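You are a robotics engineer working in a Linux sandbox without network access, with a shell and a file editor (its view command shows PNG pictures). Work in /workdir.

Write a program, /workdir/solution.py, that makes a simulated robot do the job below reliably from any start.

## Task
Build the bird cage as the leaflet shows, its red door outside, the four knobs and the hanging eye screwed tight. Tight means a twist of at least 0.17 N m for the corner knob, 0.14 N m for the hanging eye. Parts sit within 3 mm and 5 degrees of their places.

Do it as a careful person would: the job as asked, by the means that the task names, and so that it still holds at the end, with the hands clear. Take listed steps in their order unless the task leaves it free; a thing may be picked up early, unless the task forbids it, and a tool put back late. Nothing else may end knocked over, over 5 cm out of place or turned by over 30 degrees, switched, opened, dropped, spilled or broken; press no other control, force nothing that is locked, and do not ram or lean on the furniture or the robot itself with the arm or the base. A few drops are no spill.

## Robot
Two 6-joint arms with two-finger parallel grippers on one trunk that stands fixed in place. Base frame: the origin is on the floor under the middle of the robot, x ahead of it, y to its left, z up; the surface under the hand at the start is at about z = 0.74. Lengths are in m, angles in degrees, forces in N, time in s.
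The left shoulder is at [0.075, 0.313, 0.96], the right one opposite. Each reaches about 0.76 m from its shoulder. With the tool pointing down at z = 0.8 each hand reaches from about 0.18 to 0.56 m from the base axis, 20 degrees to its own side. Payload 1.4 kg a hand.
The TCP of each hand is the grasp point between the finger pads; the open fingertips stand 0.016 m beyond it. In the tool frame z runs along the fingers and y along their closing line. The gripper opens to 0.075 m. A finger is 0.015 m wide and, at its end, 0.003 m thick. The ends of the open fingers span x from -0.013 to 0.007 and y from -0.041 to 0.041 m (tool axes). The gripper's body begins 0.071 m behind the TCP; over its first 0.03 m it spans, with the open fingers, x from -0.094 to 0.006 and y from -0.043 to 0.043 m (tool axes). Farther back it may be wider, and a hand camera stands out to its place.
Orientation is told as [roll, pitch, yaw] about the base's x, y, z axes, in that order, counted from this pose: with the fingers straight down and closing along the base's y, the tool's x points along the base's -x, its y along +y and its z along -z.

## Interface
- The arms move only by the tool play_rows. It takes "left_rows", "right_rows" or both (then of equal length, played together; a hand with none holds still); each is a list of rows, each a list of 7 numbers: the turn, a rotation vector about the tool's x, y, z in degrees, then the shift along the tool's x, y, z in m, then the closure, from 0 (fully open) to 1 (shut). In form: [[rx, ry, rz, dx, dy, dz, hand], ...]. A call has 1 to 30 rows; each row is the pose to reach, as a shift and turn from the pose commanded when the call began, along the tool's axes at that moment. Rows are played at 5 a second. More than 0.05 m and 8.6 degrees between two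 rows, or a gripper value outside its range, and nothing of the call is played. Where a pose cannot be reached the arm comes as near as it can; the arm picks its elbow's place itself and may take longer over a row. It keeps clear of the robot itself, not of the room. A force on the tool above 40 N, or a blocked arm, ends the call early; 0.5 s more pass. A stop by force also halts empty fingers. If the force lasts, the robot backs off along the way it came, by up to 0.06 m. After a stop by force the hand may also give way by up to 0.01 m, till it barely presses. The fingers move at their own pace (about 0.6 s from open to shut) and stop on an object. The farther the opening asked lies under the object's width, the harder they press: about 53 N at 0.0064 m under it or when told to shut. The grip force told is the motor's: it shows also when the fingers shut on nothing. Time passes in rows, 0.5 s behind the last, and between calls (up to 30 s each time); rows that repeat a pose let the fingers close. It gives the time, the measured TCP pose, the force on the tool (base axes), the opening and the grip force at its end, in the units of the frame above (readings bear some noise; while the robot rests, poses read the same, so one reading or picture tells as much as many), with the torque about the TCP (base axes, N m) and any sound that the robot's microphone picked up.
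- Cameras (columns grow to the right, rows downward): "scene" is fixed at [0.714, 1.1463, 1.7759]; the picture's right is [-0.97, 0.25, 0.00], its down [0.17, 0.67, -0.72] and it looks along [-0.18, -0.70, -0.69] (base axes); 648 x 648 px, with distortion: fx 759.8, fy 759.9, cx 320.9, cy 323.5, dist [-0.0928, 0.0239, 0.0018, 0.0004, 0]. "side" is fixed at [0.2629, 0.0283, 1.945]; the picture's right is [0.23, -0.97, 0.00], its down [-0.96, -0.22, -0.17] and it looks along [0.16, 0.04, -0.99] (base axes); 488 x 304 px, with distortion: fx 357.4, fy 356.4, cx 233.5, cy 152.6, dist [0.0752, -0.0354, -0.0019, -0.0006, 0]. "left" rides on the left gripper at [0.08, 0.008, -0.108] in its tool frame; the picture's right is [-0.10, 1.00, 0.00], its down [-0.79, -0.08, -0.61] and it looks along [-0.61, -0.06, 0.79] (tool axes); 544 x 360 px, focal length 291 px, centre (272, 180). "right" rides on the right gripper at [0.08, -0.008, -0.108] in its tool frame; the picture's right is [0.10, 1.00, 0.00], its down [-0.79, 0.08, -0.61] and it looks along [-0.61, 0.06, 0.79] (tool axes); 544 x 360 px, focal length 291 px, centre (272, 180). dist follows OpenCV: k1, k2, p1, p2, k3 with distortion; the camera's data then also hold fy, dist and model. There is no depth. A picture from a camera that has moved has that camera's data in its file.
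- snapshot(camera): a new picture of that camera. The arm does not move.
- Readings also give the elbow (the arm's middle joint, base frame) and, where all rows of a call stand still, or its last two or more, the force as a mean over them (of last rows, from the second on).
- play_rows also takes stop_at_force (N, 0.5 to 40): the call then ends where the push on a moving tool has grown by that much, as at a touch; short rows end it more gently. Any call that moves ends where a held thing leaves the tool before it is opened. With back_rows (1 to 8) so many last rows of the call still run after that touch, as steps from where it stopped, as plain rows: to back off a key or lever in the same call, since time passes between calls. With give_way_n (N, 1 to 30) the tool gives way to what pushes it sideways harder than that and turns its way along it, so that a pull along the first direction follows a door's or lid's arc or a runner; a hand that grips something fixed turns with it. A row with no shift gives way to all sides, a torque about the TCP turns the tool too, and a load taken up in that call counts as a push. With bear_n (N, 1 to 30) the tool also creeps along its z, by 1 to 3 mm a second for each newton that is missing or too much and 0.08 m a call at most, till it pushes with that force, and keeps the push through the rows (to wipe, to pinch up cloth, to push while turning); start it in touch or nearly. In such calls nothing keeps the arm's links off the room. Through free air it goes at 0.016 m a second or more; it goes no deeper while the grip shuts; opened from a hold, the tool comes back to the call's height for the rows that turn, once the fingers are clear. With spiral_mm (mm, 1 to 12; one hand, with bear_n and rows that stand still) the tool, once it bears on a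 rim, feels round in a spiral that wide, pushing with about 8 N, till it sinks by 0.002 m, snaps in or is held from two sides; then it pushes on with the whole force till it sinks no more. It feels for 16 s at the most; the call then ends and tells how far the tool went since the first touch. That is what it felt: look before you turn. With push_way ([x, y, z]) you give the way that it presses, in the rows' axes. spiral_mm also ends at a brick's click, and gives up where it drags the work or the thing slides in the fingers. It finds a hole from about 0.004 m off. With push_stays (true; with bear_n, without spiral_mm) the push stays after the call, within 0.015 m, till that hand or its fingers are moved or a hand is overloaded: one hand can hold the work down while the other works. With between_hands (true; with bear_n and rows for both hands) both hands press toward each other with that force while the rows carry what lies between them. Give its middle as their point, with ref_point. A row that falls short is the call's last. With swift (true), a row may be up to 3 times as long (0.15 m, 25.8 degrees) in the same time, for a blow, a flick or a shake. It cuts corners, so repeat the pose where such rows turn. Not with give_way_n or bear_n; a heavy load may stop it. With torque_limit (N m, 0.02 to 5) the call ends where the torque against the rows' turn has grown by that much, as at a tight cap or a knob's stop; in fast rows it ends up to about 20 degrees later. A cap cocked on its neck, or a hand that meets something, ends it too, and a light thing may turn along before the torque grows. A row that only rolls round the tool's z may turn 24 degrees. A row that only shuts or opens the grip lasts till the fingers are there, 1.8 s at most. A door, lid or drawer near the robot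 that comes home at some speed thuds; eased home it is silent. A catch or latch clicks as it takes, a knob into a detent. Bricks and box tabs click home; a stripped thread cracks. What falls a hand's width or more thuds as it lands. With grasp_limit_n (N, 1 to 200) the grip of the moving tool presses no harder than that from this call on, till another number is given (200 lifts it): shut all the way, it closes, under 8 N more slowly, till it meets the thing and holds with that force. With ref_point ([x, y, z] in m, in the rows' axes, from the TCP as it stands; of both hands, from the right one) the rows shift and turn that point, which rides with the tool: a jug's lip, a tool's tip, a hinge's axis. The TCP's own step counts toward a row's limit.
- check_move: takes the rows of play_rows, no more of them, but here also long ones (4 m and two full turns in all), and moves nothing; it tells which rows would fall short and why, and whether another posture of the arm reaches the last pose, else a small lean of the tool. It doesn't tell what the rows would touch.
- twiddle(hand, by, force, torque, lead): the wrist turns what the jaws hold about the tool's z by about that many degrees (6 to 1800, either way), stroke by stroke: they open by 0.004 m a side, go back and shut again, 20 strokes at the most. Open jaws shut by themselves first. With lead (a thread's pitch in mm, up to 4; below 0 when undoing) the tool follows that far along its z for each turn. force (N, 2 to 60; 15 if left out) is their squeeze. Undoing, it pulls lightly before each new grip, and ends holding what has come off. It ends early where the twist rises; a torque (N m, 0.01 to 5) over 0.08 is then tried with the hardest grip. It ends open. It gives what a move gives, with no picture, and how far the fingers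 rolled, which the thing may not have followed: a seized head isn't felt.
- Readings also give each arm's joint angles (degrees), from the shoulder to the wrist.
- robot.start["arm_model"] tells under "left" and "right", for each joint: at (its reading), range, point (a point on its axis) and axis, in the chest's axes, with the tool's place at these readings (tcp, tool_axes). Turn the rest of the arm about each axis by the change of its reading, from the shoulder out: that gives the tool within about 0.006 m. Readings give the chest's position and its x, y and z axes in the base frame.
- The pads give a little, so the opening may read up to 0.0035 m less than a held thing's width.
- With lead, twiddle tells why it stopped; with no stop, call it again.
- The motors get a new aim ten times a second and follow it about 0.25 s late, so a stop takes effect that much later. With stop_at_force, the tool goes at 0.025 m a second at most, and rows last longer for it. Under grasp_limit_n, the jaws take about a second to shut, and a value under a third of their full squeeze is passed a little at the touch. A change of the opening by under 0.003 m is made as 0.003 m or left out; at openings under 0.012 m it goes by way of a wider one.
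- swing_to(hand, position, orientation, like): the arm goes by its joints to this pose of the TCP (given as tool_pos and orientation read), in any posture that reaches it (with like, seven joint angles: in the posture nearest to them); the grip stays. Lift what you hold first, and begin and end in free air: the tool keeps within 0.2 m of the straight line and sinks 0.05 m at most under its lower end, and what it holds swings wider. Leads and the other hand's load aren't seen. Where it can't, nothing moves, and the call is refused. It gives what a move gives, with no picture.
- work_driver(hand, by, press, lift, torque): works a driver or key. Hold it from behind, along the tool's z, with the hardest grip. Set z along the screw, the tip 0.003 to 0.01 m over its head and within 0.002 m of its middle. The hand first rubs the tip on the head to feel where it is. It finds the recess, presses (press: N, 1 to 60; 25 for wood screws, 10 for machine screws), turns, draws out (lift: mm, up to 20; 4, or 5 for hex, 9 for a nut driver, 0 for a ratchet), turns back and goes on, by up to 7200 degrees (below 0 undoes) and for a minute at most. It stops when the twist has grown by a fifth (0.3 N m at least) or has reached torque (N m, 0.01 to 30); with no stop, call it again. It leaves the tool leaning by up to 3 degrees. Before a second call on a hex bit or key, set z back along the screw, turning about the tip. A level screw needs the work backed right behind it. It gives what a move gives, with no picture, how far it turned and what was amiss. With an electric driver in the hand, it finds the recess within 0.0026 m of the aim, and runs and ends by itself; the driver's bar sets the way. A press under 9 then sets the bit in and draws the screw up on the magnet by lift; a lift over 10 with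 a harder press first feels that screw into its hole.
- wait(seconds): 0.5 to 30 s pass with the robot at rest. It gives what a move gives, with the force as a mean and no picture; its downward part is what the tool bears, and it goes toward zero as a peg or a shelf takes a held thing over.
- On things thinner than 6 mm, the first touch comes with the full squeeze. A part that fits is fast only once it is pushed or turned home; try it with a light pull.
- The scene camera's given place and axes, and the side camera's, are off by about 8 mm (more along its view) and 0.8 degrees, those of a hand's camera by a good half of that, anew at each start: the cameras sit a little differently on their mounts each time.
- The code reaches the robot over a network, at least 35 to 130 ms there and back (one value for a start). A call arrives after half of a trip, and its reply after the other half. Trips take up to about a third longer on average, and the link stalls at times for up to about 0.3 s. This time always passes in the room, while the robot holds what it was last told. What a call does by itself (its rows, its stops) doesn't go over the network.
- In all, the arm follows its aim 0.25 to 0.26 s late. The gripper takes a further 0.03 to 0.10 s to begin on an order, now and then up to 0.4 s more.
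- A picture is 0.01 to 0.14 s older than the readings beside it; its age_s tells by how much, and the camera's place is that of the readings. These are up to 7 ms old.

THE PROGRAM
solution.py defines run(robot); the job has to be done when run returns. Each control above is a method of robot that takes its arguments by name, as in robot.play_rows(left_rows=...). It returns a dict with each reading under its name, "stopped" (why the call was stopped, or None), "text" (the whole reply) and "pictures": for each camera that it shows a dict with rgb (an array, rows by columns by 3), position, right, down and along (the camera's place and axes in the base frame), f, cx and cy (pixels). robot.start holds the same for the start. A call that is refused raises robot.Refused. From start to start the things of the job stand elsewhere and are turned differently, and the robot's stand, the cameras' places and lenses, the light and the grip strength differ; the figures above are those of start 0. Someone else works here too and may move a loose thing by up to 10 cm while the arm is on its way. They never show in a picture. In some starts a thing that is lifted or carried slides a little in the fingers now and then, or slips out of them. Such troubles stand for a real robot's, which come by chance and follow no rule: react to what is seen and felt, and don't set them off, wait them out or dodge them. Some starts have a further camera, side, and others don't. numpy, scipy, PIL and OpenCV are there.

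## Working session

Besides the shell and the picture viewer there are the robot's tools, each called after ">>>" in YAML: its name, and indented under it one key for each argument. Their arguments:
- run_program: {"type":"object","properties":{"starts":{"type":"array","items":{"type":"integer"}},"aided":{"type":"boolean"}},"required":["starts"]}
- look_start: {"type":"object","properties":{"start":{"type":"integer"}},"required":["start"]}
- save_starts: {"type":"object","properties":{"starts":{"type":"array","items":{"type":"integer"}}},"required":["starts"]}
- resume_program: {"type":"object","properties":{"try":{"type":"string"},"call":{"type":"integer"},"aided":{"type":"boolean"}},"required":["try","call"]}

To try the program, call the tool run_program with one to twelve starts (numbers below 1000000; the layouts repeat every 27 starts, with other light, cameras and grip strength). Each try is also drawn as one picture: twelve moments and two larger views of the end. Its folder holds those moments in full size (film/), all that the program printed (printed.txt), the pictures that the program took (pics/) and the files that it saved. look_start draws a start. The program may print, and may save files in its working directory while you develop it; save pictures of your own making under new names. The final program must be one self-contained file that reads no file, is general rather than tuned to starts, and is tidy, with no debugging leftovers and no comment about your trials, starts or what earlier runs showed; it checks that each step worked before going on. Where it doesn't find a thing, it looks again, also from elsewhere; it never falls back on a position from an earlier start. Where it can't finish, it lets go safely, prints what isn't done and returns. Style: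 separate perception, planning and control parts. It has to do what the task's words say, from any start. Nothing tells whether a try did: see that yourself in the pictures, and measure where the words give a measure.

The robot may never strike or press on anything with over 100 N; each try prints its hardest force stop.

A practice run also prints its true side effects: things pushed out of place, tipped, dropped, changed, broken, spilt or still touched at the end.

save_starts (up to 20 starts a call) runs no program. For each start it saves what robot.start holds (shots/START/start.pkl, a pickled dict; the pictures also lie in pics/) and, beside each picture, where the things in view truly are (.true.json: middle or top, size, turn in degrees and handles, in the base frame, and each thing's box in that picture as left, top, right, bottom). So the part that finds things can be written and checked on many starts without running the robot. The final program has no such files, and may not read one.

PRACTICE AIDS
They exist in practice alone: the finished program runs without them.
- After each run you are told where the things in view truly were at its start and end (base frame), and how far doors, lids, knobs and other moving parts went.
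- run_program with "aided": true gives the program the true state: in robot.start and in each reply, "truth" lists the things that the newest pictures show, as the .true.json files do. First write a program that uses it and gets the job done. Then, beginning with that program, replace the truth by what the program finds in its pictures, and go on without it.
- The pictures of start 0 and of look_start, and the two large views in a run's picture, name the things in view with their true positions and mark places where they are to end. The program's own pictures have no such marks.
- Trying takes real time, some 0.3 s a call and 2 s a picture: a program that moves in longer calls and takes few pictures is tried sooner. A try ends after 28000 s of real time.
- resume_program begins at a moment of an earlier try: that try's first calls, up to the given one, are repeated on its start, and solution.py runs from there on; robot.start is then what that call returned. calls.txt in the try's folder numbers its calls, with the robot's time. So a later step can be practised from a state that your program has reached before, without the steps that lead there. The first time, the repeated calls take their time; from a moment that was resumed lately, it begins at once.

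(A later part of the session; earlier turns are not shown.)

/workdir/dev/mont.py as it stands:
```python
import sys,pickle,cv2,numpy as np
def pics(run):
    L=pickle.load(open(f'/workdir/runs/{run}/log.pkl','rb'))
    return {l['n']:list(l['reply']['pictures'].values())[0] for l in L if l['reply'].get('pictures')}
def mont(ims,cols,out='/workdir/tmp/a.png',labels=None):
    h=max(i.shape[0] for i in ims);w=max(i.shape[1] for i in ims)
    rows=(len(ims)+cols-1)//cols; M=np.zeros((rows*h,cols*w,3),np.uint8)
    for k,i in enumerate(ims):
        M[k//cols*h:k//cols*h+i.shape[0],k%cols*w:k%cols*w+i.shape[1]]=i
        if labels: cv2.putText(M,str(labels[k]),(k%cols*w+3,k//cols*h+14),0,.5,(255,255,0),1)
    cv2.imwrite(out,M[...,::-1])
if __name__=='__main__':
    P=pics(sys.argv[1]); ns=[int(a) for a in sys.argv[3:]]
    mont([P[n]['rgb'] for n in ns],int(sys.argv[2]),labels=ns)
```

View /workdir/runs/038_start48/film.png

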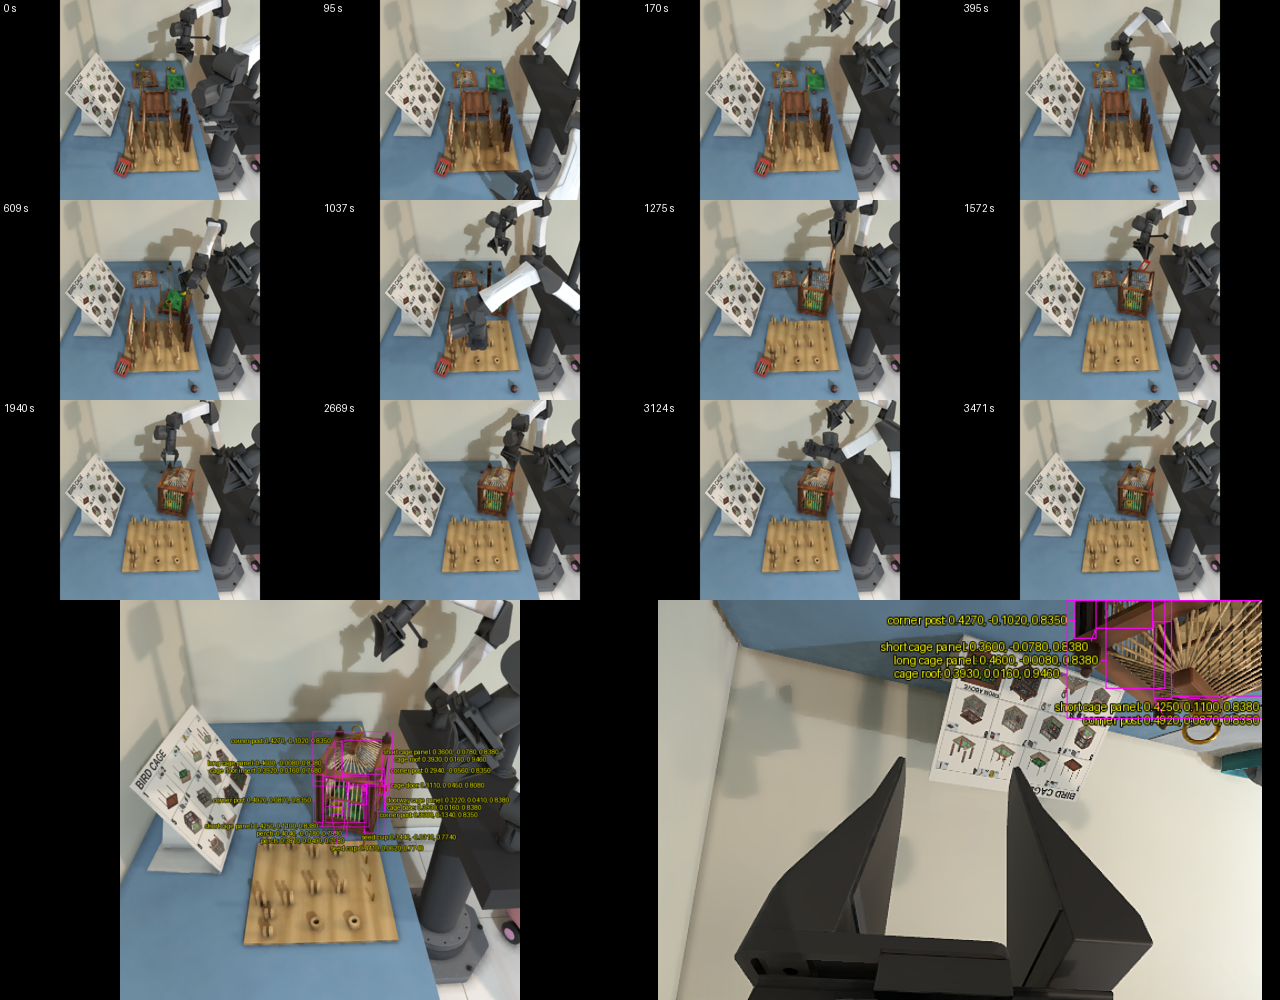

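```bash
cd /workdir/dev; cat fake.py; cat env.py; for d in ../runs/*; do c=$(grep -m1 'CHECKPOINT survey' $d/log.txt 2>/dev/null | cut -d']' -f1 | tr -d '['); [ -n "$c" ] && echo -n "$(basename $d):$c "; done; echo; cat ../src/e_kit.py
```

```text
"""plans the whole job offline from survey checkpoints: fake.py run ..."""
from env import *
OUT=[]
cage.checkpoint=lambda *a:0; cage.mm=mm; cage.show=show; cage.tru=lambda *a:''
def lg(*a):
    if a[0]=='carriage': OUT.append(f'c{a[1]:.1f}')
    if a[0]=='site': OUT.append(f'{a[1]}')
    if a[0]=='route' and (a[3].count('>')!=1 or a[2]>7) and a[2]<99: OUT.append(f'{a[1]} {a[2]} {a[3]}')
cage.log=lg
class Fake(Builder):
    def bring(s,thing,goals,liking=0.0,rough=False):
        legs=s.planner.route(thing,goals,liking,rough)
        if rough: OUT.append('(rough)')
        if legs is None:
            s.__class__=Builder; dump((s,thing,goals,liking),f'/tmp/nr_{s.tag}_{thing.name.replace(" ","")}.pkl'); s.__class__=Fake
            raise NoWay('no route '+thing.name)
        site=legs[-1][1]; thing.reset(s.world.room,site.pose if site.rest is None else site.rest,ON_TABLE); return site
    def insert(s,thing,target,seat,way): thing.reset(target,pose(way.thread*EZ)@seat,ON_TABLE)
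    def place_base(s,base,spot):
        holds,way=s.planner.carriage(base,[spot@t for t in base.kind.twins]); base.reset(s.world.room,spot,ON_TABLE)
        OUT.append('B'+' '.join(f"{h.hand[0]}{(h.grasp.centre*100).round().astype(int)}p{math.degrees(math.acos(-h.grasp.tool[2,2])):.0f}" for h in holds)+f' up{(way[1][2,3]-way[0][2,3])*1e3:.0f}')
    def catch_up(s,t):
        if not t.known: raise Trouble('unknown '+t.name)
    def withdraw(s,h): pass
    def go_home(s,h): pass
    def seek(s,t): raise Trouble('unknown '+t.name)
    def persist(s,step,thing,*a,tries=3):
        try: Builder.persist(s,step,thing,*a,tries=tries)
        except Trouble as t:
            if tries<3: raise
            OUT.append('FAIL '+thing.name); thing.known=False
    def tighten(s,thing,seat):
        h,a,sw=s.planner.strokes(thing,s.things['base'].pose()@seat); s.sw.append(f"{h.hand[0]}{sw/DEG:.0f}"); thing.local=seat
if __name__=='__main__':
  for run in sys.argv[1:]:
    d=glob.glob(f'/workdir/runs/{run}*')[0]; f=min((f for f in glob.glob(d+'/ck/[0-9]*.pkl')),key=lambda f:int(f.split('/')[-1][:-4]))
    w=undump(f); w.__class__=Fake; w.sw=[]; w.tag=d.split('start')[-1]; OUT.clear(); t0=time.time(); w.planner.reserved=[]
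    upgrade(w); w.lay_out(); w.assemble()
    import re
    print(w.tag,f'{time.time()-t0:.0f}s',' '.join(w.sw),'|',re.sub(r'\[-?\d+,-?\d+,-?\d+\]','',';'.join(OUT).replace('>seat','').replace("'",'').replace('knob ','k').replace('>table','>T')),flush=True)
import os
os.environ['OMP_NUM_THREADS']='1';os.environ['OPENBLAS_NUM_THREADS']='1'
import glob,pickle,json,time,sys
_s=''.join(open(f).read() for f in sorted(glob.glob('/workdir/src/*.py')))
if open('/workdir/dev/cage.py').read()!=_s: open(f'/tmp/c{os.getpid()}','w').write(_s); os.system(f'cp /tmp/c{os.getpid()} /workdir/dev/c{os.getpid()}; mv /workdir/dev/c{os.getpid()} /workdir/dev/cage.py')
import cage,harness
from harness import *
np.set_printoptions(precision=2,suppress=True,linewidth=200)
from mont import mont
def start_of(n): return pickle.load(open(f'/workdir/shots/{n}/start.pkl','rb'))
def reading_of(d,h):
    T=pose(d[h+'_tool_pos'],Rotation.from_euler('xyz',d[h+'_orientation'],degrees=True).as_matrix()@TOOL_DOWN)
    return Kinematics(h).inverse(T)
def world_of(d):
    w=World()
    for h in HANDS: w.tools[h].read(reading_of(d,h),d[h+'_opening']); w.tools[h].lash[:]=0
    return w
def truth(start):
    T={}
    for f in glob.glob(f'/workdir/shots/{start}/pics/*.true.json'):
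        for t in json.load(open(f))['things']: T[(t['name'],tuple(t['centre']))]=t
    nm={'cage base':'base','cage floor insert':'tray','short cage panel':'short','long cage panel':'long','doorway cage panel':'doorway','corner post':'post','perch':'perch','seed cup':'cup','cage roof':'roof','cage door':'door'}
    return [(nm[t['name']],t) for t in T.values()]
def ideal(rack=(.63,.33)):
    w=World()
    def put(n,T,par=None): t=w.things[n]; t.reset(par or w.room,T,ON_TABLE); t.known=True; return t
    r=put('rack',flat_pose(*rack,0)); put('table',pose((.0055,-.264,0)),r); put('leaflet',flat_pose(rack[0]+.13,rack[1]-.31,0))
    for n,T in SLOTS.items(): put(n,T,r)
    for t in w.tools.values(): t.arm.foot[:3,:3]=np.eye(3)
    w.put=put; P=Planner(w); P.surveyed=True
    return w,P
033_start28:23 033_start29:22 033_start30:22 033_start31:23 033_start32:22 033_start33:22 033_start34:23 033_start35:22 034_start27:23 034_start28:23 034_start35:22 034_start36:22 034_start37:22 034_start38:23 034_start39:23 034_start40:22 034_start41:23 034_start42:23 034_start43:22 034_start44:22 035_start27:90 035_start28:47 035_start29:41 035_start30:38 036_start27:53 036_start28:43 036_start29:45 036_start30:46 038_start45:45 038_start46:50 038_start47:43 038_start48:49 038_start49:49 


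# ---------------------------------------------------------------------------- geometry: the kit

PAIR = (-1, 1)
QUADRANTS = tuple(itertools.product(PAIR, PAIR))


def base_shape():
    shape = Shape().box((-115, 115), (-85, 85), (2.5, 15), WOOD, bevel=2.5).box((-105, 105), (-75, 75), (0, 2.5), WOOD, edges=False)
    for k in PAIR:
        shape.box((-89.7, 89.7), (60 * k, 80.2 * k), (15, 23.4), WOOD, bevel=1.5)
        shape.box((89.7 * k, 110 * k), (-59.7, 59.7), (15, 23.4), WOOD, bevel=1.5)
    for k, j in QUADRANTS:
        shape.tube((100 * k, 70 * j, 15), (100 * k, 70 * j, 196), 2.1, BRASS, rims=False)
    return shape


def tray_shape():
    shape = Shape().box((-85.8, 85.8), (-55.8, 55.8), (0, 4.5), GREEN)
    for k in PAIR:
        shape.box((-89, 89), (55.8 * k, 59 * k), (0, 16.4), GREEN).box((85.8 * k, 89 * k), (-55.8, 55.8), (0, 16.4), GREEN)
        shape.tube((28 * k, 22 * k, 4.5), (28 * k, 22 * k, 26), 9.7, GREEN, 6.6)
        shape.tube((60 * k, -31 * k, 4.5), (60 * k, -31 * k, 11.1), 20.1, GREEN, 16.9)
    return shape


def cup_shape():
    return Shape().tube((0, 0, 0), (0, 0, 30), 16, YELLOW, 13.7).tube((0, 0, 0), (0, 0, 2), 13.7, YELLOW, edges=False)


def perch_shape():
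    return Shape().tube((0, 0, 0), (0, 0, 73), 5, CANE).tube((-30, 0, 73), (30, 0, 73), 6, CANE)


def post_shape():
    shape = Shape().box((-6.5, 6.5), (-6.5, 6.5), (0, 160), DARK)
    for k, j in QUADRANTS:
        shape.box((3.3 * k, 10 * k), (3.3 * j, 10 * j), (0, 160), DARK, bevel=1.5)
    return shape


def bar_places(count):
    return (np.arange(count) - (count - 1) / 2) * 12.06


def panel_shape(half, bars, gateway=0.0):
    shape, inner = Shape(), half - 8.3
    for k in PAIR:
        shape.box((inner * k, half * k), (-3, 3), (0, 151.4), WOOD)
    for z in ((0, 11.3), (74.5, 79.7), (138, 151.4)):
        shape.box((-inner, inner), (-3, 3), z, WOOD)
    for x in bar_places(bars):
        shape.tube((x, 0, 79.7 if abs(x) < gateway else 11.3), (x, 0, 138), 1.3, CANE, rims=False, edges=False)
    return shape


def doorway_shape():
    shape = panel_shape(93, 13, 30).box((-27.2, 27.2), (-11.3, -3), (1, 11.2), WOOD)
    for k in PAIR:
        shape.box((22.3 * k, 30.7 * k), (-3, 3), (11.3, 74.5), WOOD)
        shape.box((27.2 * k, 32 * k), (-8.9, -3), (1, 61), WOOD).box((22 * k, 32 * k), (-11.3, -8.9), (1, 61), WOOD)
    return shape


def door_shape():
    shape = Shape().box((-19, 19), (-2.1, 2.1), (0, 8.2), RED).box((-19, 19), (-2.1, 2.1), (50, 66), RED)
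    for k in PAIR:
        shape.box((19 * k, 26 * k), (-2.1, 2.1), (0, 66), RED)
    for x in (-9.5, 0, 9.5):
        shape.tube((x, 0, 8.2), (x, 0, 50), 1.3, CANE, rims=False)
    return shape.box((-6.8, 6.8), (-22, -2.1), (52, 65), RED)


def roof_shape():
    shape = Shape().box((-51.3, 51.3), (-7.5, 7.5), (36.6, 53), WOOD).tube((0, 0, 53), (0, 0, 63), 2.1, BRASS, rims=False)
    for k in PAIR:
        shape.box((-115, 115), (58 * k, 85 * k), (0, 7.3), WOOD).box((88 * k, 115 * k), (-58, 58), (0, 7.3), WOOD)
        for share in np.linspace(-1, 1, 13):
            shape.tube((81 * share, 60 * k, 7), (48 * share, 6 * k, 38), 1.4, CANE, rims=False, edges=False)
        for share in np.linspace(-1, 1, 8):
            shape.tube((90 * k, 48 * share, 7), (50 * k, 5 * share, 38), 1.4, CANE, rims=False, edges=False)
    for k, j in QUADRANTS:
        shape.tube((100 * k, 70 * j, 7.3), (100 * k, 70 * j, 7.35), 3.1, HOLE)
    return shape


def knob_shape():
    shape = Shape().tube((0, 0, 0), (0, 0, 15.2), 12, DARK).tube((0, 0, 15.2), (0, 0, 17.7), 9, DARK, edges=False)
    return shape.tube((0, 0, 17.7), (0, 0, 24), 4.5, DARK, edges=False).ball((0, 0, 24.5), 5.6, DARK)


def eye_shape():
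    shape = Shape().tube((0, 0, 0), (0, 0, 9.5), 10, BRASS).tube((0, 0, 9.5), (0, 0, 12.5), 6.5, BRASS, edges=False)
    angles = np.arange(17) * math.pi / 8
    ring = np.stack([14.3 * np.sin(angles), 0 * angles, 28.3 + 14.3 * np.cos(angles)], 1)
    for a, b in zip(ring, ring[1:]):
        shape.tube(a, b, 2.1, BRASS, rims=False)
    return shape


def rack_shape():
    """The rack, seen from the long panel's slot."""
    shape = Shape().box((-290.6, 30), (-110.3, 185.8), (0, 8), PINE)
    for (x, half), (k, j) in itertools.product(((0, 93), (-60, 93), (-120, 63), (-180, 63)), QUADRANTS):
        shape.box((x + 3.7 * j, x + 10.5 * j), ((half - 9.5) * k, (half + 2) * k), (8, 48), PINE)
    for x in (-120, -200):
        shape.tube((x, 148, 8), (x, 148, 24.3), 12.2, PINE, 6.4)
    for y in (85, 28.3, -28.3, -85):
        shape.tube((-250, y, 8), (-250, y, 48), 2, BRASS, edges=False)
    for y in (124.5, 157.7):
        shape.box((-11, 5), (y - 5, y + 5), (8, 26), PINE, edges=False)
    return shape


def table_shape():
    return Shape().box((-350, 350), (-600, 600), (-25, 0), TABLE)


def leaflet_shape():
    return Shape().box((0, 306), (-211, 211), (-1, 0), PAPER, rot_y(-60 * DEG))


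def pinch(centre, across, width, cost=0.0, force=53, gaps=(30, 12), flat=True, depths=(0, 5, 10)):
    """A place to hold a part (mm): where the pads meet it, their closing line, the gaps to come in with, how far beyond the TCP."""
    return np.array(centre, float) * MM, unit(across), width * MM, cost, force, np.array(gaps) * MM, flat, np.array(depths) * MM


def around(count):
    return [(math.cos(a), math.sin(a), 0) for a in np.arange(count) * math.pi / count]


def panel_pinches(half, bars):
    rails = [pinch((x, 0, 144), EY, 6, abs(x) / 60, gaps=(24, 14)) for x in np.linspace(12 - half, half - 12, 7)]
    stiles = [pinch(((half - 5) * k, 0, z), EY, 6, 1.5, gaps=(24, 14)) for k in PAIR for z in (130, 77)]
    span = 3 if bars % 2 else 4
    return rails + stiles + [pinch((0, 0, z), EX, 12.06 * (span - 1) + 2.6, 2.0, 30, (5,), False) for z in (122, 104)]


class Grasp:
    """The tool's pose in a part's frame, with the pinch that it makes."""

    def __init__(self, tool, hold, opening, cost):
        self.tool, self.opening, self.cost = tool, min(opening, FULL_OPENING), cost
        self.centre, self.across, self.width, _, self.force, _, self.flat, *_ = self.hold = hold

    def fills(self, opening):
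        """Whether the part is between fingers that are shut to this opening."""
        return max(self.width - 0.0045, self.width / 4) < opening < self.width + 0.003


Hold = collections.namedtuple("Hold", "hand grasp")


class Kind:
    """A sort of part: its shape, its symmetry, the ways it can lie, the ways to hold it and the strokes to screw it by."""

    def __init__(self, shape, folds=1, ups=(EZ,), stands=0, pinches=(), swings=()):
        self.shape, self.pinches, self.swings = shape.done(), pinches, swings
        self.twins = [pose(R=rot_z(2 * math.pi * k / folds)) for k in range(folds)]
        self.middle = (shape.lo + shape.hi) / 2
        self.radius = np.linalg.norm(shape.hi - shape.lo) / 2
        self.points, self.normals, self.materials, self.area = shape.skin(1500, np.random.default_rng(0))
        self.rests = [self.resting(align(up, EZ)) for up in ups]
        self.stands = self.rests[:stands]

    def resting(self, R):
        """The pose in which the part, turned by R, lies on the plane z = 0 with its middle over the origin."""
        return pose(-(R @ self.middle) * (1, 1, 0) - (self.points @ R[2]).min() * EZ, R)

    def balls(self):
        return self.shape.cover(min(0.015, self.radius / 2.5))

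    def grasps(self):
        """Every pinch from every side from which the hand gets at it without touching the part."""
        hand, found = Kinematics("left"), []
        for hold in self.pinches:
            centre, across, width, cost, _, gaps, _, depths = hold
            palm = hand.balls[hand.link == 6]
            balls = np.vstack([hand.fingers(width + gaps[-1]), hand.fingers(width + 0.004), palm + (0, 0, 0, 0.004),
                               palm * (1, -1, 1, 1) + (0, 0, 0, 0.004)])
            for angle, flip, depth in itertools.product(np.arange(24) * 15 * DEG, PAIR, depths):
                tool = pose(centre, align(EY, across * flip) @ rot_y(angle)) @ pose(-depth * EZ)
                if (self.shape.distance(apply(tool, balls[:, :3])) > balls[:, 3]).all():
                    found += [Grasp(tool, hold, width + slack, cost + 30 * abs(depth - 0.003) + 25 * (gaps[0] - slack))
                              for slack in gaps]
        return found

    def nearest_twin(self, T, other):
        """Of the poses that look the same as T, the one that is turned least from another."""
        return max((T @ twin for twin in self.twins), key=lambda U: np.trace(U[:3, :3].T @ other[:3, :3]))


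FLAT = (EY, -EY)
KINDS = {
    "table": Kind(table_shape()),
    "leaflet": Kind(leaflet_shape()),
    "rack": Kind(rack_shape()),
    "base": Kind(base_shape(), 2, stands=1, pinches=[
        pinch((100 * k, 70 * j, z), across, 4.2, flat=False, gaps=(26,), depths=(2,))
        for k, j in QUADRANTS for z in (70, 110, 150) for across in around(8)]),
    "tray": Kind(tray_shape(), 2, stands=1, pinches=[
        pinch((28 * k, 22 * k, 19), across, 19.4, flat=False, gaps=(22,)) for k in PAIR for across in around(12)]),
    "cup": Kind(cup_shape(), 24, (EZ, EX), 1, [pinch((0, 0, 21), across, 32, 0, 18, (26, 12), False)
                                                   for across in around(12)]),
    "perch": Kind(perch_shape(), 2, (EZ, *FLAT), pinches=[
        pinch((0, 0, 73), EY, 12, gaps=(24, 12)), pinch((0, 0, 73), EX, 60, 0.3, gaps=(15,))] + [
        pinch((0, 0, 52), across, 10, 0.6, flat=False, gaps=(24, 12)) for across in around(6)]),
    "post": Kind(post_shape(), 4, (EZ, EX), pinches=[
        pinch((0, 0, z), across, 20, abs(z - 125) / 100, gaps=(26, 14)) for z in (80, 105, 125, 145) for across in (EX, EY)] + [
        pinch((0, 0, z), (1, k, 0), 28.3, 0.5 + abs(z - 125) / 100, flat=False, gaps=(22, 12)) for z in (80, 105, 125, 145) for k in PAIR]),
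    "short": Kind(panel_shape(63, 8), 2, (EZ, EY), pinches=panel_pinches(63, 8)),
    "long": Kind(panel_shape(93, 13), 2, (EZ, EY), pinches=panel_pinches(93, 13)),
    "doorway": Kind(doorway_shape(), 1, (EZ, EY, (0, -1, 0.1)), pinches=panel_pinches(93, 13)),
    "door": Kind(door_shape(), 1, ((0, math.sin(69 * DEG), math.cos(69 * DEG)), -EY), 1, [
        pinch((0, -14, 59), EX, 14, gaps=(22, 12))] + [pinch((0, 0, z), EX, 52, 0.4, 35, (20, 12)) for z in (14, 33, 56)] + [
        pinch((x, 0, z), EY, 4, 0.8, gaps=(20,)) for x, z in ((0, 5), (-21, 33), (21, 33), (-18, 58), (18, 58))]),
    "roof": Kind(roof_shape(), 2, stands=1, pinches=[pinch((x, 0, 47), EY, 15, abs(x) / 60, gaps=(20,)) for x in (-24, 0, 24)] + [
        pinch((0, 0, 60.5), across, 4.8, 2.0, flat=False, gaps=(20,)) for across in around(6)]),
    "knob": Kind(knob_shape(), 24, (EZ, EX), 2, [
        pinch((0, 0, 9), across, 23.6, flat=False, gaps=(22, 13, 7), depths=(7, 10.5)) for across in around(12)], range(30, 151, 10)),
    "eye": Kind(eye_shape(), 2, (EZ, (0, 1, -0.2)), 2, [
        pinch((0, 0, 28.3), EY, 4.2, gaps=(42, 22), depths=(0,)),
        pinch((0, 0, 28.3), EX, 32.8, 1.5, flat=False, gaps=(22, 12), depths=(0, 5))] + [
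        pinch((0, 0, 5), across, 20, 0.3, flat=False, gaps=(22, 13, 7), depths=(7, 10.5)) for across in around(12)], (90,)),
}


def slot(x, y, z, yaw=0):
    return flat_pose(x * MM, y * MM, yaw * DEG, z * MM)


# Where the rack keeps its parts.
SLOTS = {"long": slot(0, 0, 8, -90), "doorway": slot(-60, 0, 8, -90), "short 1": slot(-180, 0, 8, -90), "short 2": slot(-120, 0, 8, -90),
         "perch 1": slot(-200, 148, 8, -90), "perch 2": slot(-120, 148, 8, -90), "post 1": slot(-250, -85, 8),
         "post 2": slot(-250, -28.3, 8), "post 3": slot(-250, 28.3, 8), "post 4": slot(-250, 85, 8)}
TABLE_FROM_RACK = slot(5, -265, 0)
SHELF = [slot(-150, 0, 51, yaw) @ pose(R=rot_x(-90 * DEG)) @ pose(-0.075 * EZ) for yaw in (0, 180)]
FULL_RACK = Kind(functools.reduce(lambda shape, name: shape.include(KINDS[name.split()[0]].shape, SLOTS[name]), SLOTS, rack_shape()))
# Where the parts belong: in the base's frame, with the doorway on its -y side; the door in the doorway's frame.
SEATS = {"tray": [slot(0, 0, 15)], "cup": [slot(60 * k, -31 * k, 19) for k in PAIR],
         "perch": [slot(28 * k, 22 * k, 19, 90) for k in PAIR], "post": [slot(100 * k, 70 * j, 15) for k, j in QUADRANTS],
         "short": [slot(100 * k, 0, 23, 90) for k in PAIR], "long": [slot(0, 70, 23)], "doorway": [slot(0, -70, 23)],
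         "door": [slot(0, -5.9, 11.2)], "roof": [slot(0, 0, 175)], "eye": [slot(0, 0, 228)],
         "knob": [slot(100 * k, 70 * j, 182.3) for k, j in QUADRANTS]}
# A part's way into its seat: the heights above it where its guide and its thread begin, and the side that it comes from.
Way = collections.namedtuple("Way", "mouth thread aside", defaults=(0.0, np.zeros(3)))
WAYS = {"tray": Way(0.0084), "cup": Way(0.0071), "perch": Way(0.022), "post": Way(0.181), "short": Way(0.152), "long": Way(0.152),
        "doorway": Way(0.152), "door": Way(0.0498, aside=-0.015 * EY), "roof": Way(0.021), "knob": Way(0.0137, 0.0065),
        "eye": Way(0.010, 0.006)}
TWISTS, SCREW_GRIPS, PITCH = {"knob": 0.17, "eye": 0.14}, {"knob": 28, "eye": 22}, 0.001
CAGE, CAGE_YAW = Shape().box((-115, 115), (-85, 85), (0, 215), WOOD).done(), -110 * DEG
# The table's block with the walls behind it, in the table's frame; the robot's stand; all that may stand on the table.
SURROUNDS = (Shape().box((-350, 350), (-600, 600), (-700, -25), TABLE).box((350, 450), (-900, 900), (-700, 900), TABLE)
             .box((-900, 450), (-700, -600), (-700, 900), TABLE).done())
STAND = (Shape().box((-130, 160), (-460, 460), (0, 860), BLACK).tube((-50, 0, 0), (-50, 0, 1900), 50, BLACK)
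         .tube((60, 300, 0), (60, 300, 895), 58, BLACK).tube((60, -300, 0), (60, -300, 895), 58, BLACK).done())
UNSEEN = Shape().box((240, 1000), (-900, 900), (0, 945), TABLE).box((700, 1000), (-900, 900), (0, 1030), TABLE).done()
```

>>> run_program:
  starts: [50,51,52,53,58,59,60,61,62,63]

```text
start 50: the program ran to its end; ended at 187 s after 50 calls; force stops 0; side effects: none; picture: runs/039_start50/film.png
truly, at the start (base frame, m): cage base middle [0.634, -0.03, 0.838], turned 0.0 degrees; cage floor insert middle [0.445, -0.235, 0.753], turned -90.0 degrees; short cage panel middle [0.5, 0.28, 0.823], turned -90.0 degrees; short cage panel middle [0.56, 0.28, 0.823], turned -90.0 degrees; doorway cage panel middle [0.615, 0.28, 0.823], turned -90.0 degrees; long cage panel middle [0.68, 0.28, 0.823], turned -90.0 degrees; cage door middle [0.397, 0.431, 0.75], turned 112.0 degrees; corner post middle [0.43, 0.365, 0.828], turned -90.0 degrees; corner post middle [0.43, 0.308, 0.828], turned -90.0 degrees; corner post middle [0.43, 0.251, 0.828], turned -90.0 degrees; corner post middle [0.43, 0.194, 0.828], turned -90.0 degrees; perch middle [0.48, 0.428, 0.787], turned -90.0 degrees; seed cup middle [0.451, -0.421, 0.755], turned 75.0 degrees; perch middle [0.56, 0.428, 0.787], turned -90.0 degrees; seed cup middle [0.694, -0.496, 0.755], turned -164.0 degrees; cage roof middle [0.639, -0.301, 0.771], turned -103.0 degrees
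truly, at the end (base frame, m): cage base middle [0.634, -0.03, 0.838], turned 0.0 degrees; cage floor insert middle [0.445, -0.235, 0.753], turned -90.0 degrees; short cage panel middle [0.5, 0.28, 0.823], turned -90.0 degrees; short cage panel middle [0.56, 0.28, 0.823], turned -90.0 degrees; doorway cage panel middle [0.615, 0.28, 0.823], turned -90.0 degrees; long cage panel middle [0.68, 0.28, 0.823], turned -90.0 degrees; cage door middle [0.397, 0.431, 0.75], turned 112.0 degrees; corner post middle [0.43, 0.365, 0.828], turned -90.0 degrees; corner post middle [0.43, 0.308, 0.828], turned -90.0 degrees; corner post middle [0.43, 0.251, 0.828], turned -90.0 degrees; corner post middle [0.43, 0.194, 0.828], turned -90.0 degrees; perch middle [0.48, 0.428, 0.787], turned -90.0 degrees; seed cup middle [0.451, -0.421, 0.755], turned 75.0 degrees; perch middle [0.56, 0.428, 0.787], turned -90.0 degrees; seed cup middle [0.694, -0.496, 0.755], turned -164.0 degrees; cage roof middle [0.639, -0.301, 0.771], turned -103.0 degrees

start 51: the program ran to its end; ended at 151 s after 46 calls; force stops 0; side effects: none; picture: runs/039_start51/film.png
truly, at the start (base frame, m): cage base middle [0.565, 0.146, 0.838], turned -24.0 degrees; cage floor insert middle [0.395, -0.135, 0.753], turned -90.0 degrees; short cage panel middle [0.45, 0.38, 0.823], turned -90.0 degrees; short cage panel middle [0.51, 0.38, 0.823], turned -90.0 degrees; doorway cage panel middle [0.565, 0.38, 0.823], turned -90.0 degrees; long cage panel middle [0.63, 0.38, 0.823], turned -90.0 degrees; cage door middle [0.743, 0.381, 0.745], turned -159.0 degrees; corner post middle [0.38, 0.465, 0.828], turned -90.0 degrees; corner post middle [0.38, 0.408, 0.828], turned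 -90.0 degrees; corner post middle [0.38, 0.351, 0.828], turned -90.0 degrees; corner post middle [0.38, 0.294, 0.828], turned -90.0 degrees; perch middle [0.43, 0.528, 0.787], turned -90.0 degrees; seed cup middle [0.403, -0.274, 0.755], turned 130.0 degrees; perch middle [0.51, 0.528, 0.787], turned -90.0 degrees; seed cup middle [0.525, -0.418, 0.755], turned 98.0 degrees; cage roof middle [0.594, -0.162, 0.771], turned 174.0 degrees
truly, at the end (base frame, m): cage base middle [0.565, 0.146, 0.838], turned -24.0 degrees; cage floor insert middle [0.395, -0.135, 0.753], turned -90.0 degrees; short cage panel middle [0.45, 0.38, 0.823], turned -90.0 degrees; short cage panel middle [0.51, 0.38, 0.823], turned -90.0 degrees; doorway cage panel middle [0.565, 0.38, 0.823], turned -90.0 degrees; long cage panel middle [0.63, 0.38, 0.823], turned -90.0 degrees; cage door middle [0.743, 0.381, 0.745], turned -159.0 degrees; corner post middle [0.38, 0.465, 0.828], turned -90.0 degrees; corner post middle [0.38, 0.408, 0.828], turned -90.0 degrees; corner post middle [0.38, 0.351, 0.828], turned -90.0 degrees; corner post middle [0.38, 0.294, 0.828], turned -90.0 degrees; perch middle [0.43, 0.528, 0.787], turned -90.0 degrees; seed cup middle [0.403, -0.274, 0.755], turned 130.0 degrees; perch middle [0.51, 0.528, 0.787], turned -90.0 degrees; seed cup middle [0.525, -0.418, 0.755], turned 98.0 degrees; cage roof middle [0.594, -0.162, 0.771], turned 174.0 degrees

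start 52: the program ran to its end; ended at 166 s after 49 calls; force stops 0; side effects: none; picture: runs/039_start52/film.png
truly, at the start (base frame, m): cage base middle [0.513, 0.109, 0.838], turned -93.0 degrees; cage floor insert middle [0.393, -0.143, 0.753], turned -91.0 degrees; short cage panel middle [0.45, 0.38, 0.823], turned -90.0 degrees; short cage panel middle [0.51, 0.38, 0.823], turned -90.0 degrees; doorway cage panel middle [0.565, 0.38, 0.823], turned -90.0 degrees; long cage panel middle [0.63, 0.38, 0.823], turned -90.0 degrees; cage door middle [0.742, 0.382, 0.745], turned -179.0 degrees; corner post middle [0.38, 0.465, 0.828], turned -90.0 degrees; corner post middle [0.38, 0.408, 0.828], turned -90.0 degrees; corner post middle [0.38, 0.351, 0.828], turned -90.0 degrees; corner post middle [0.38, 0.294, 0.828], turned -90.0 degrees; perch middle [0.43, 0.528, 0.787], turned -90.0 degrees; seed cup middle [0.415, -0.387, 0.755], turned -148.0 degrees; perch middle [0.51, 0.528, 0.787], turned -90.0 degrees; seed cup middle [0.588, -0.295, 0.755], turned 14.0 degrees; cage roof middle [0.609, -0.134, 0.771], turned -171.0 degrees
truly, at the end (base frame, m): cage base middle [0.513, 0.109, 0.838], turned -93.0 degrees; cage floor insert middle [0.393, -0.143, 0.753], turned -91.0 degrees; short cage panel middle [0.45, 0.38, 0.823], turned -90.0 degrees; short cage panel middle [0.51, 0.38, 0.823], turned -90.0 degrees; doorway cage panel middle [0.565, 0.38, 0.823], turned -90.0 degrees; long cage panel middle [0.63, 0.38, 0.823], turned -90.0 degrees; cage door middle [0.742, 0.382, 0.745], turned -179.0 degrees; corner post middle [0.38, 0.465, 0.828], turned -90.0 degrees; corner post middle [0.38, 0.408, 0.828], turned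 -90.0 degrees; corner post middle [0.38, 0.351, 0.828], turned -90.0 degrees; corner post middle [0.38, 0.294, 0.828], turned -90.0 degrees; perch middle [0.43, 0.528, 0.787], turned -90.0 degrees; seed cup middle [0.415, -0.387, 0.755], turned -148.0 degrees; perch middle [0.51, 0.528, 0.787], turned -90.0 degrees; seed cup middle [0.588, -0.295, 0.755], turned 14.0 degrees; cage roof middle [0.609, -0.134, 0.771], turned -171.0 degrees

start 53: the program ran to its end; ended at 160 s after 47 calls; force stops 0; side effects: none; picture: runs/039_start53/film.png
truly, at the start (base frame, m): cage base middle [0.627, 0.119, 0.838], turned 104.0 degrees; cage floor insert middle [0.437, -0.167, 0.753], turned -86.0 degrees; short cage panel middle [0.45, 0.38, 0.823], turned -90.0 degrees; short cage panel middle [0.51, 0.38, 0.823], turned -90.0 degrees; doorway cage panel middle [0.565, 0.38, 0.823], turned -90.0 degrees; long cage panel middle [0.63, 0.38, 0.823], turned -90.0 degrees; cage door middle [0.598, 0.644, 0.745], turned 21.0 degrees; corner post middle [0.38, 0.465, 0.828], turned -90.0 degrees; corner post middle [0.38, 0.408, 0.828], turned -90.0 degrees; corner post middle [0.38, 0.351, 0.828], turned -90.0 degrees; corner post middle [0.38, 0.294, 0.828], turned -90.0 degrees; perch middle [0.43, 0.528, 0.787], turned -90.0 degrees; seed cup middle [0.589, -0.401, 0.755], turned -37.0 degrees; perch middle [0.51, 0.528, 0.787], turned -90.0 degrees; seed cup middle [0.342, -0.04, 0.755], turned 167.0 degrees; cage roof middle [0.623, -0.169, 0.771], turned 81.0 degrees
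truly, at the end (base frame, m): cage base middle [0.627, 0.119, 0.838], turned 104.0 degrees; cage floor insert middle [0.437, -0.167, 0.753], turned -86.0 degrees; short cage panel middle [0.45, 0.38, 0.823], turned -90.0 degrees; short cage panel middle [0.51, 0.38, 0.823], turned -90.0 degrees; doorway cage panel middle [0.565, 0.38, 0.823], turned -90.0 degrees; long cage panel middle [0.63, 0.38, 0.823], turned -90.0 degrees; cage door middle [0.598, 0.644, 0.745], turned 21.0 degrees; corner post middle [0.38, 0.465, 0.828], turned -90.0 degrees; corner post middle [0.38, 0.408, 0.828], turned -90.0 degrees; corner post middle [0.38, 0.351, 0.828], turned -90.0 degrees; corner post middle [0.38, 0.294, 0.828], turned -90.0 degrees; perch middle [0.43, 0.528, 0.787], turned -90.0 degrees; seed cup middle [0.589, -0.401, 0.755], turned -37.0 degrees; perch middle [0.51, 0.528, 0.787], turned -90.0 degrees; seed cup middle [0.342, -0.04, 0.755], turned 167.0 degrees; cage roof middle [0.623, -0.169, 0.771], turned 81.0 degrees

start 58: the program ran to its end; ended at 492 s after 154 calls; force stops 0; side effects: none; picture: runs/039_start58/film.png
truly, at the start (base frame, m): cage base middle [0.569, 0.089, 0.838], turned -178.0 degrees; cage floor insert middle [0.31, -0.167, 0.753], turned -90.0 degrees; short cage panel middle [0.4, 0.33, 0.823], turned -90.0 degrees; short cage panel middle [0.46, 0.33, 0.823], turned -90.0 degrees; doorway cage panel middle [0.515, 0.33, 0.823], turned -90.0 degrees; long cage panel middle [0.58, 0.33, 0.823], turned -90.0 degrees; cage door middle [0.704, 0.353, 0.745], turned 49.0 degrees; corner post middle [0.33, 0.415, 0.828], turned -90.0 degrees; corner post middle [0.33, 0.358, 0.828], turned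 -90.0 degrees; corner post middle [0.33, 0.301, 0.828], turned -90.0 degrees; corner post middle [0.33, 0.244, 0.828], turned -90.0 degrees; perch middle [0.38, 0.478, 0.787], turned -90.0 degrees; seed cup middle [0.308, -0.313, 0.755], turned 147.0 degrees; perch middle [0.46, 0.478, 0.787], turned -90.0 degrees; seed cup middle [0.543, -0.408, 0.755], turned 128.0 degrees; cage roof middle [0.555, -0.183, 0.771], turned 179.0 degrees
truly, at the end (base frame, m): cage base middle [0.569, 0.089, 0.838], turned -178.0 degrees; cage floor insert middle [0.31, -0.167, 0.753], turned -90.0 degrees; short cage panel middle [0.4, 0.33, 0.823], turned -90.0 degrees; short cage panel middle [0.46, 0.33, 0.823], turned -90.0 degrees; doorway cage panel middle [0.515, 0.33, 0.823], turned -90.0 degrees; long cage panel middle [0.58, 0.33, 0.823], turned -90.0 degrees; cage door middle [0.704, 0.353, 0.745], turned 49.0 degrees; corner post middle [0.33, 0.415, 0.828], turned -90.0 degrees; corner post middle [0.33, 0.358, 0.828], turned -90.0 degrees; corner post middle [0.33, 0.301, 0.828], turned -90.0 degrees; corner post middle [0.33, 0.244, 0.828], turned -90.0 degrees; perch middle [0.38, 0.478, 0.787], turned -90.0 degrees; seed cup middle [0.308, -0.313, 0.755], turned 147.0 degrees; perch middle [0.46, 0.478, 0.787], turned -90.0 degrees; seed cup middle [0.543, -0.408, 0.755], turned 128.0 degrees; cage roof middle [0.555, -0.183, 0.771], turned 179.0 degrees

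start 59: the program ran to its end; ended at 147 s after 44 calls; force stops 0; side effects: none; picture: runs/039_start59/film.png
truly, at the start (base frame, m): cage base middle [0.491, 0.005, 0.838], turned 159.0 degrees; cage floor insert middle [0.328, -0.25, 0.753], turned -85.0 degrees; short cage panel middle [0.4, 0.28, 0.823], turned -90.0 degrees; short cage panel middle [0.46, 0.28, 0.823], turned -90.0 degrees; doorway cage panel middle [0.515, 0.28, 0.823], turned -90.0 degrees; long cage panel middle [0.58, 0.28, 0.823], turned -90.0 degrees; cage door middle [0.468, 0.509, 0.745], turned -137.0 degrees; corner post middle [0.33, 0.365, 0.828], turned -90.0 degrees; corner post middle [0.33, 0.308, 0.828], turned -90.0 degrees; corner post middle [0.33, 0.251, 0.828], turned -90.0 degrees; corner post middle [0.33, 0.194, 0.828], turned -90.0 degrees; perch middle [0.38, 0.428, 0.787], turned -90.0 degrees; seed cup middle [0.439, -0.231, 0.755], turned 13.0 degrees; perch middle [0.46, 0.428, 0.787], turned -90.0 degrees; seed cup middle [0.472, -0.399, 0.755], turned 9.0 degrees; cage roof middle [0.601, -0.255, 0.771], turned -95.0 degrees
truly, at the end (base frame, m): cage base middle [0.491, 0.005, 0.838], turned 159.0 degrees; cage floor insert middle [0.328, -0.25, 0.753], turned -85.0 degrees; short cage panel middle [0.4, 0.28, 0.823], turned -90.0 degrees; short cage panel middle [0.46, 0.28, 0.823], turned -90.0 degrees; doorway cage panel middle [0.515, 0.28, 0.823], turned -90.0 degrees; long cage panel middle [0.58, 0.28, 0.823], turned -90.0 degrees; cage door middle [0.468, 0.509, 0.745], turned -137.0 degrees; corner post middle [0.33, 0.365, 0.828], turned -90.0 degrees; corner post middle [0.33, 0.308, 0.828], turned -90.0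 degrees; corner post middle [0.33, 0.251, 0.828], turned -90.0 degrees; corner post middle [0.33, 0.194, 0.828], turned -90.0 degrees; perch middle [0.38, 0.428, 0.787], turned -90.0 degrees; seed cup middle [0.439, -0.231, 0.755], turned 13.0 degrees; perch middle [0.46, 0.428, 0.787], turned -90.0 degrees; seed cup middle [0.472, -0.399, 0.755], turned 9.0 degrees; cage roof middle [0.601, -0.255, 0.771], turned -95.0 degrees

start 60: the program ran to its end; ended at 159 s after 47 calls; force stops 0; side effects: none; picture: runs/039_start60/film.png
truly, at the start (base frame, m): cage base middle [0.609, -0.054, 0.838], turned 84.0 degrees; cage floor insert middle [0.409, -0.299, 0.753], turned -103.0 degrees; short cage panel middle [0.45, 0.23, 0.823], turned -90.0 degrees; short cage panel middle [0.51, 0.23, 0.823], turned -90.0 degrees; doorway cage panel middle [0.565, 0.23, 0.823], turned -90.0 degrees; long cage panel middle [0.63, 0.23, 0.823], turned -90.0 degrees; cage door middle [0.469, 0.458, 0.745], turned -175.0 degrees; corner post middle [0.38, 0.315, 0.828], turned -90.0 degrees; corner post middle [0.38, 0.258, 0.828], turned -90.0 degrees; corner post middle [0.38, 0.201, 0.828], turned -90.0 degrees; corner post middle [0.38, 0.144, 0.828], turned -90.0 degrees; perch middle [0.43, 0.378, 0.787], turned -90.0 degrees; seed cup middle [0.325, -0.459, 0.755], turned -92.0 degrees; perch middle [0.51, 0.378, 0.787], turned -90.0 degrees; seed cup middle [0.456, -0.581, 0.755], turned 12.0 degrees; cage roof middle [0.617, -0.36, 0.771], turned -105.0 degrees
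truly, at the end (base frame, m): cage base middle [0.609, -0.054, 0.838], turned 84.0 degrees; cage floor insert middle [0.409, -0.299, 0.753], turned -103.0 degrees; short cage panel middle [0.45, 0.23, 0.823], turned -90.0 degrees; short cage panel middle [0.51, 0.23, 0.823], turned -90.0 degrees; doorway cage panel middle [0.565, 0.23, 0.823], turned -90.0 degrees; long cage panel middle [0.63, 0.23, 0.823], turned -90.0 degrees; cage door middle [0.469, 0.458, 0.745], turned -175.0 degrees; corner post middle [0.38, 0.315, 0.828], turned -90.0 degrees; corner post middle [0.38, 0.258, 0.828], turned -90.0 degrees; corner post middle [0.38, 0.201, 0.828], turned -90.0 degrees; corner post middle [0.38, 0.144, 0.828], turned -90.0 degrees; perch middle [0.43, 0.378, 0.787], turned -90.0 degrees; seed cup middle [0.325, -0.459, 0.755], turned -92.0 degrees; perch middle [0.51, 0.378, 0.787], turned -90.0 degrees; seed cup middle [0.456, -0.581, 0.755], turned 12.0 degrees; cage roof middle [0.617, -0.36, 0.771], turned -105.0 degrees

start 61: the program ran to its end; ended at 160 s after 46 calls; force stops 0; side effects: none; picture: runs/039_start61/film.png
truly, at the start (base frame, m): cage base middle [0.47, 0.065, 0.838], turned -90.0 degrees; cage floor insert middle [0.381, -0.195, 0.753], turned 110.0 degrees; short cage panel middle [0.4, 0.33, 0.823], turned -90.0 degrees; short cage panel middle [0.46, 0.33, 0.823], turned -90.0 degrees; doorway cage panel middle [0.515, 0.33, 0.823], turned -90.0 degrees; long cage panel middle [0.58, 0.33, 0.823], turned -90.0 degrees; cage door middle [0.68, 0.377, 0.745], turned 36.0 degrees; corner post middle [0.33, 0.415, 0.828], turned -90.0 degrees; corner post middle [0.33, 0.358, 0.828], turned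 -90.0 degrees; corner post middle [0.33, 0.301, 0.828], turned -90.0 degrees; corner post middle [0.33, 0.244, 0.828], turned -90.0 degrees; perch middle [0.38, 0.478, 0.787], turned -90.0 degrees; seed cup middle [0.355, -0.437, 0.755], turned -119.0 degrees; perch middle [0.46, 0.478, 0.787], turned -90.0 degrees; seed cup middle [0.459, -0.463, 0.755], turned -176.0 degrees; cage roof middle [0.593, -0.214, 0.771], turned 100.0 degrees
truly, at the end (base frame, m): cage base middle [0.47, 0.065, 0.838], turned -90.0 degrees; cage floor insert middle [0.381, -0.195, 0.753], turned 110.0 degrees; short cage panel middle [0.4, 0.33, 0.823], turned -90.0 degrees; short cage panel middle [0.46, 0.33, 0.823], turned -90.0 degrees; doorway cage panel middle [0.515, 0.33, 0.823], turned -90.0 degrees; long cage panel middle [0.58, 0.33, 0.823], turned -90.0 degrees; cage door middle [0.68, 0.377, 0.745], turned 36.0 degrees; corner post middle [0.33, 0.415, 0.828], turned -90.0 degrees; corner post middle [0.33, 0.358, 0.828], turned -90.0 degrees; corner post middle [0.33, 0.301, 0.828], turned -90.0 degrees; corner post middle [0.33, 0.244, 0.828], turned -90.0 degrees; perch middle [0.38, 0.478, 0.787], turned -90.0 degrees; seed cup middle [0.355, -0.437, 0.755], turned -119.0 degrees; perch middle [0.46, 0.478, 0.787], turned -90.0 degrees; seed cup middle [0.459, -0.463, 0.755], turned -176.0 degrees; cage roof middle [0.593, -0.214, 0.771], turned 100.0 degrees

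start 62: the program ran to its end; ended at 142 s after 43 calls; force stops 0; side effects: none; picture: runs/039_start62/film.png
truly, at the start (base frame, m): cage base middle [0.501, 0.132, 0.838], turned -147.0 degrees; cage floor insert middle [0.33, -0.139, 0.753], turned -86.0 degrees; short cage panel middle [0.4, 0.38, 0.823], turned -90.0 degrees; short cage panel middle [0.46, 0.38, 0.823], turned -90.0 degrees; doorway cage panel middle [0.515, 0.38, 0.823], turned -90.0 degrees; long cage panel middle [0.58, 0.38, 0.823], turned -90.0 degrees; cage door middle [0.31, 0.6, 0.745], turned -180.0 degrees; corner post middle [0.33, 0.465, 0.828], turned -90.0 degrees; corner post middle [0.33, 0.408, 0.828], turned -90.0 degrees; corner post middle [0.33, 0.351, 0.828], turned -90.0 degrees; corner post middle [0.33, 0.294, 0.828], turned -90.0 degrees; perch middle [0.38, 0.528, 0.787], turned -90.0 degrees; seed cup middle [0.485, -0.362, 0.755], turned -1.0 degrees; perch middle [0.46, 0.528, 0.787], turned -90.0 degrees; seed cup middle [0.297, -0.313, 0.755], turned 91.0 degrees; cage roof middle [0.539, -0.169, 0.771], turned 177.0 degrees
truly, at the end (base frame, m): cage base middle [0.501, 0.132, 0.838], turned -147.0 degrees; cage floor insert middle [0.33, -0.139, 0.753], turned -86.0 degrees; short cage panel middle [0.4, 0.38, 0.823], turned -90.0 degrees; short cage panel middle [0.46, 0.38, 0.823], turned -90.0 degrees; doorway cage panel middle [0.515, 0.38, 0.823], turned -90.0 degrees; long cage panel middle [0.58, 0.38, 0.823], turned -90.0 degrees; cage door middle [0.31, 0.6, 0.745], turned -180.0 degrees; corner post middle [0.33, 0.465, 0.828], turned -90.0 degrees; corner post middle [0.33, 0.408, 0.828], turned -90.0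 degrees; corner post middle [0.33, 0.351, 0.828], turned -90.0 degrees; corner post middle [0.33, 0.294, 0.828], turned -90.0 degrees; perch middle [0.38, 0.528, 0.787], turned -90.0 degrees; seed cup middle [0.485, -0.362, 0.755], turned -1.0 degrees; perch middle [0.46, 0.528, 0.787], turned -90.0 degrees; seed cup middle [0.297, -0.313, 0.755], turned 91.0 degrees; cage roof middle [0.539, -0.169, 0.771], turned 177.0 degrees

start 63: the program ran to its end; ended at 152 s after 47 calls; force stops 0; side effects: none; picture: runs/039_start63/film.png
truly, at the start (base frame, m): cage base middle [0.539, 0.018, 0.838], turned -88.0 degrees; cage floor insert middle [0.421, -0.212, 0.753], turned -95.0 degrees; short cage panel middle [0.45, 0.28, 0.823], turned -90.0 degrees; short cage panel middle [0.51, 0.28, 0.823], turned -90.0 degrees; doorway cage panel middle [0.565, 0.28, 0.823], turned -90.0 degrees; long cage panel middle [0.63, 0.28, 0.823], turned -90.0 degrees; cage door middle [0.564, 0.442, 0.753], turned 41.0 degrees; corner post middle [0.38, 0.365, 0.828], turned -90.0 degrees; corner post middle [0.38, 0.308, 0.828], turned -90.0 degrees; corner post middle [0.38, 0.251, 0.828], turned -90.0 degrees; corner post middle [0.38, 0.194, 0.828], turned -90.0 degrees; perch middle [0.43, 0.428, 0.787], turned -90.0 degrees; seed cup middle [0.489, -0.498, 0.755], turned 96.0 degrees; perch middle [0.51, 0.428, 0.787], turned -90.0 degrees; seed cup middle [0.363, -0.34, 0.755], turned -101.0 degrees; cage roof middle [0.638, -0.218, 0.771], turned 1.0 degrees
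truly, at the end (base frame, m): cage base middle [0.539, 0.018, 0.838], turned -88.0 degrees; cage floor insert middle [0.421, -0.212, 0.753], turned -95.0 degrees; short cage panel middle [0.45, 0.28, 0.823], turned -90.0 degrees; short cage panel middle [0.51, 0.28, 0.823], turned -90.0 degrees; doorway cage panel middle [0.565, 0.28, 0.823], turned -90.0 degrees; long cage panel middle [0.63, 0.28, 0.823], turned -90.0 degrees; cage door middle [0.564, 0.442, 0.753], turned 41.0 degrees; corner post middle [0.38, 0.365, 0.828], turned -90.0 degrees; corner post middle [0.38, 0.308, 0.828], turned -90.0 degrees; corner post middle [0.38, 0.251, 0.828], turned -90.0 degrees; corner post middle [0.38, 0.194, 0.828], turned -90.0 degrees; perch middle [0.43, 0.428, 0.787], turned -90.0 degrees; seed cup middle [0.489, -0.498, 0.755], turned 96.0 degrees; perch middle [0.51, 0.428, 0.787], turned -90.0 degrees; seed cup middle [0.363, -0.34, 0.755], turned -101.0 degrees; cage roof middle [0.638, -0.218, 0.771], turned 1.0 degrees
```

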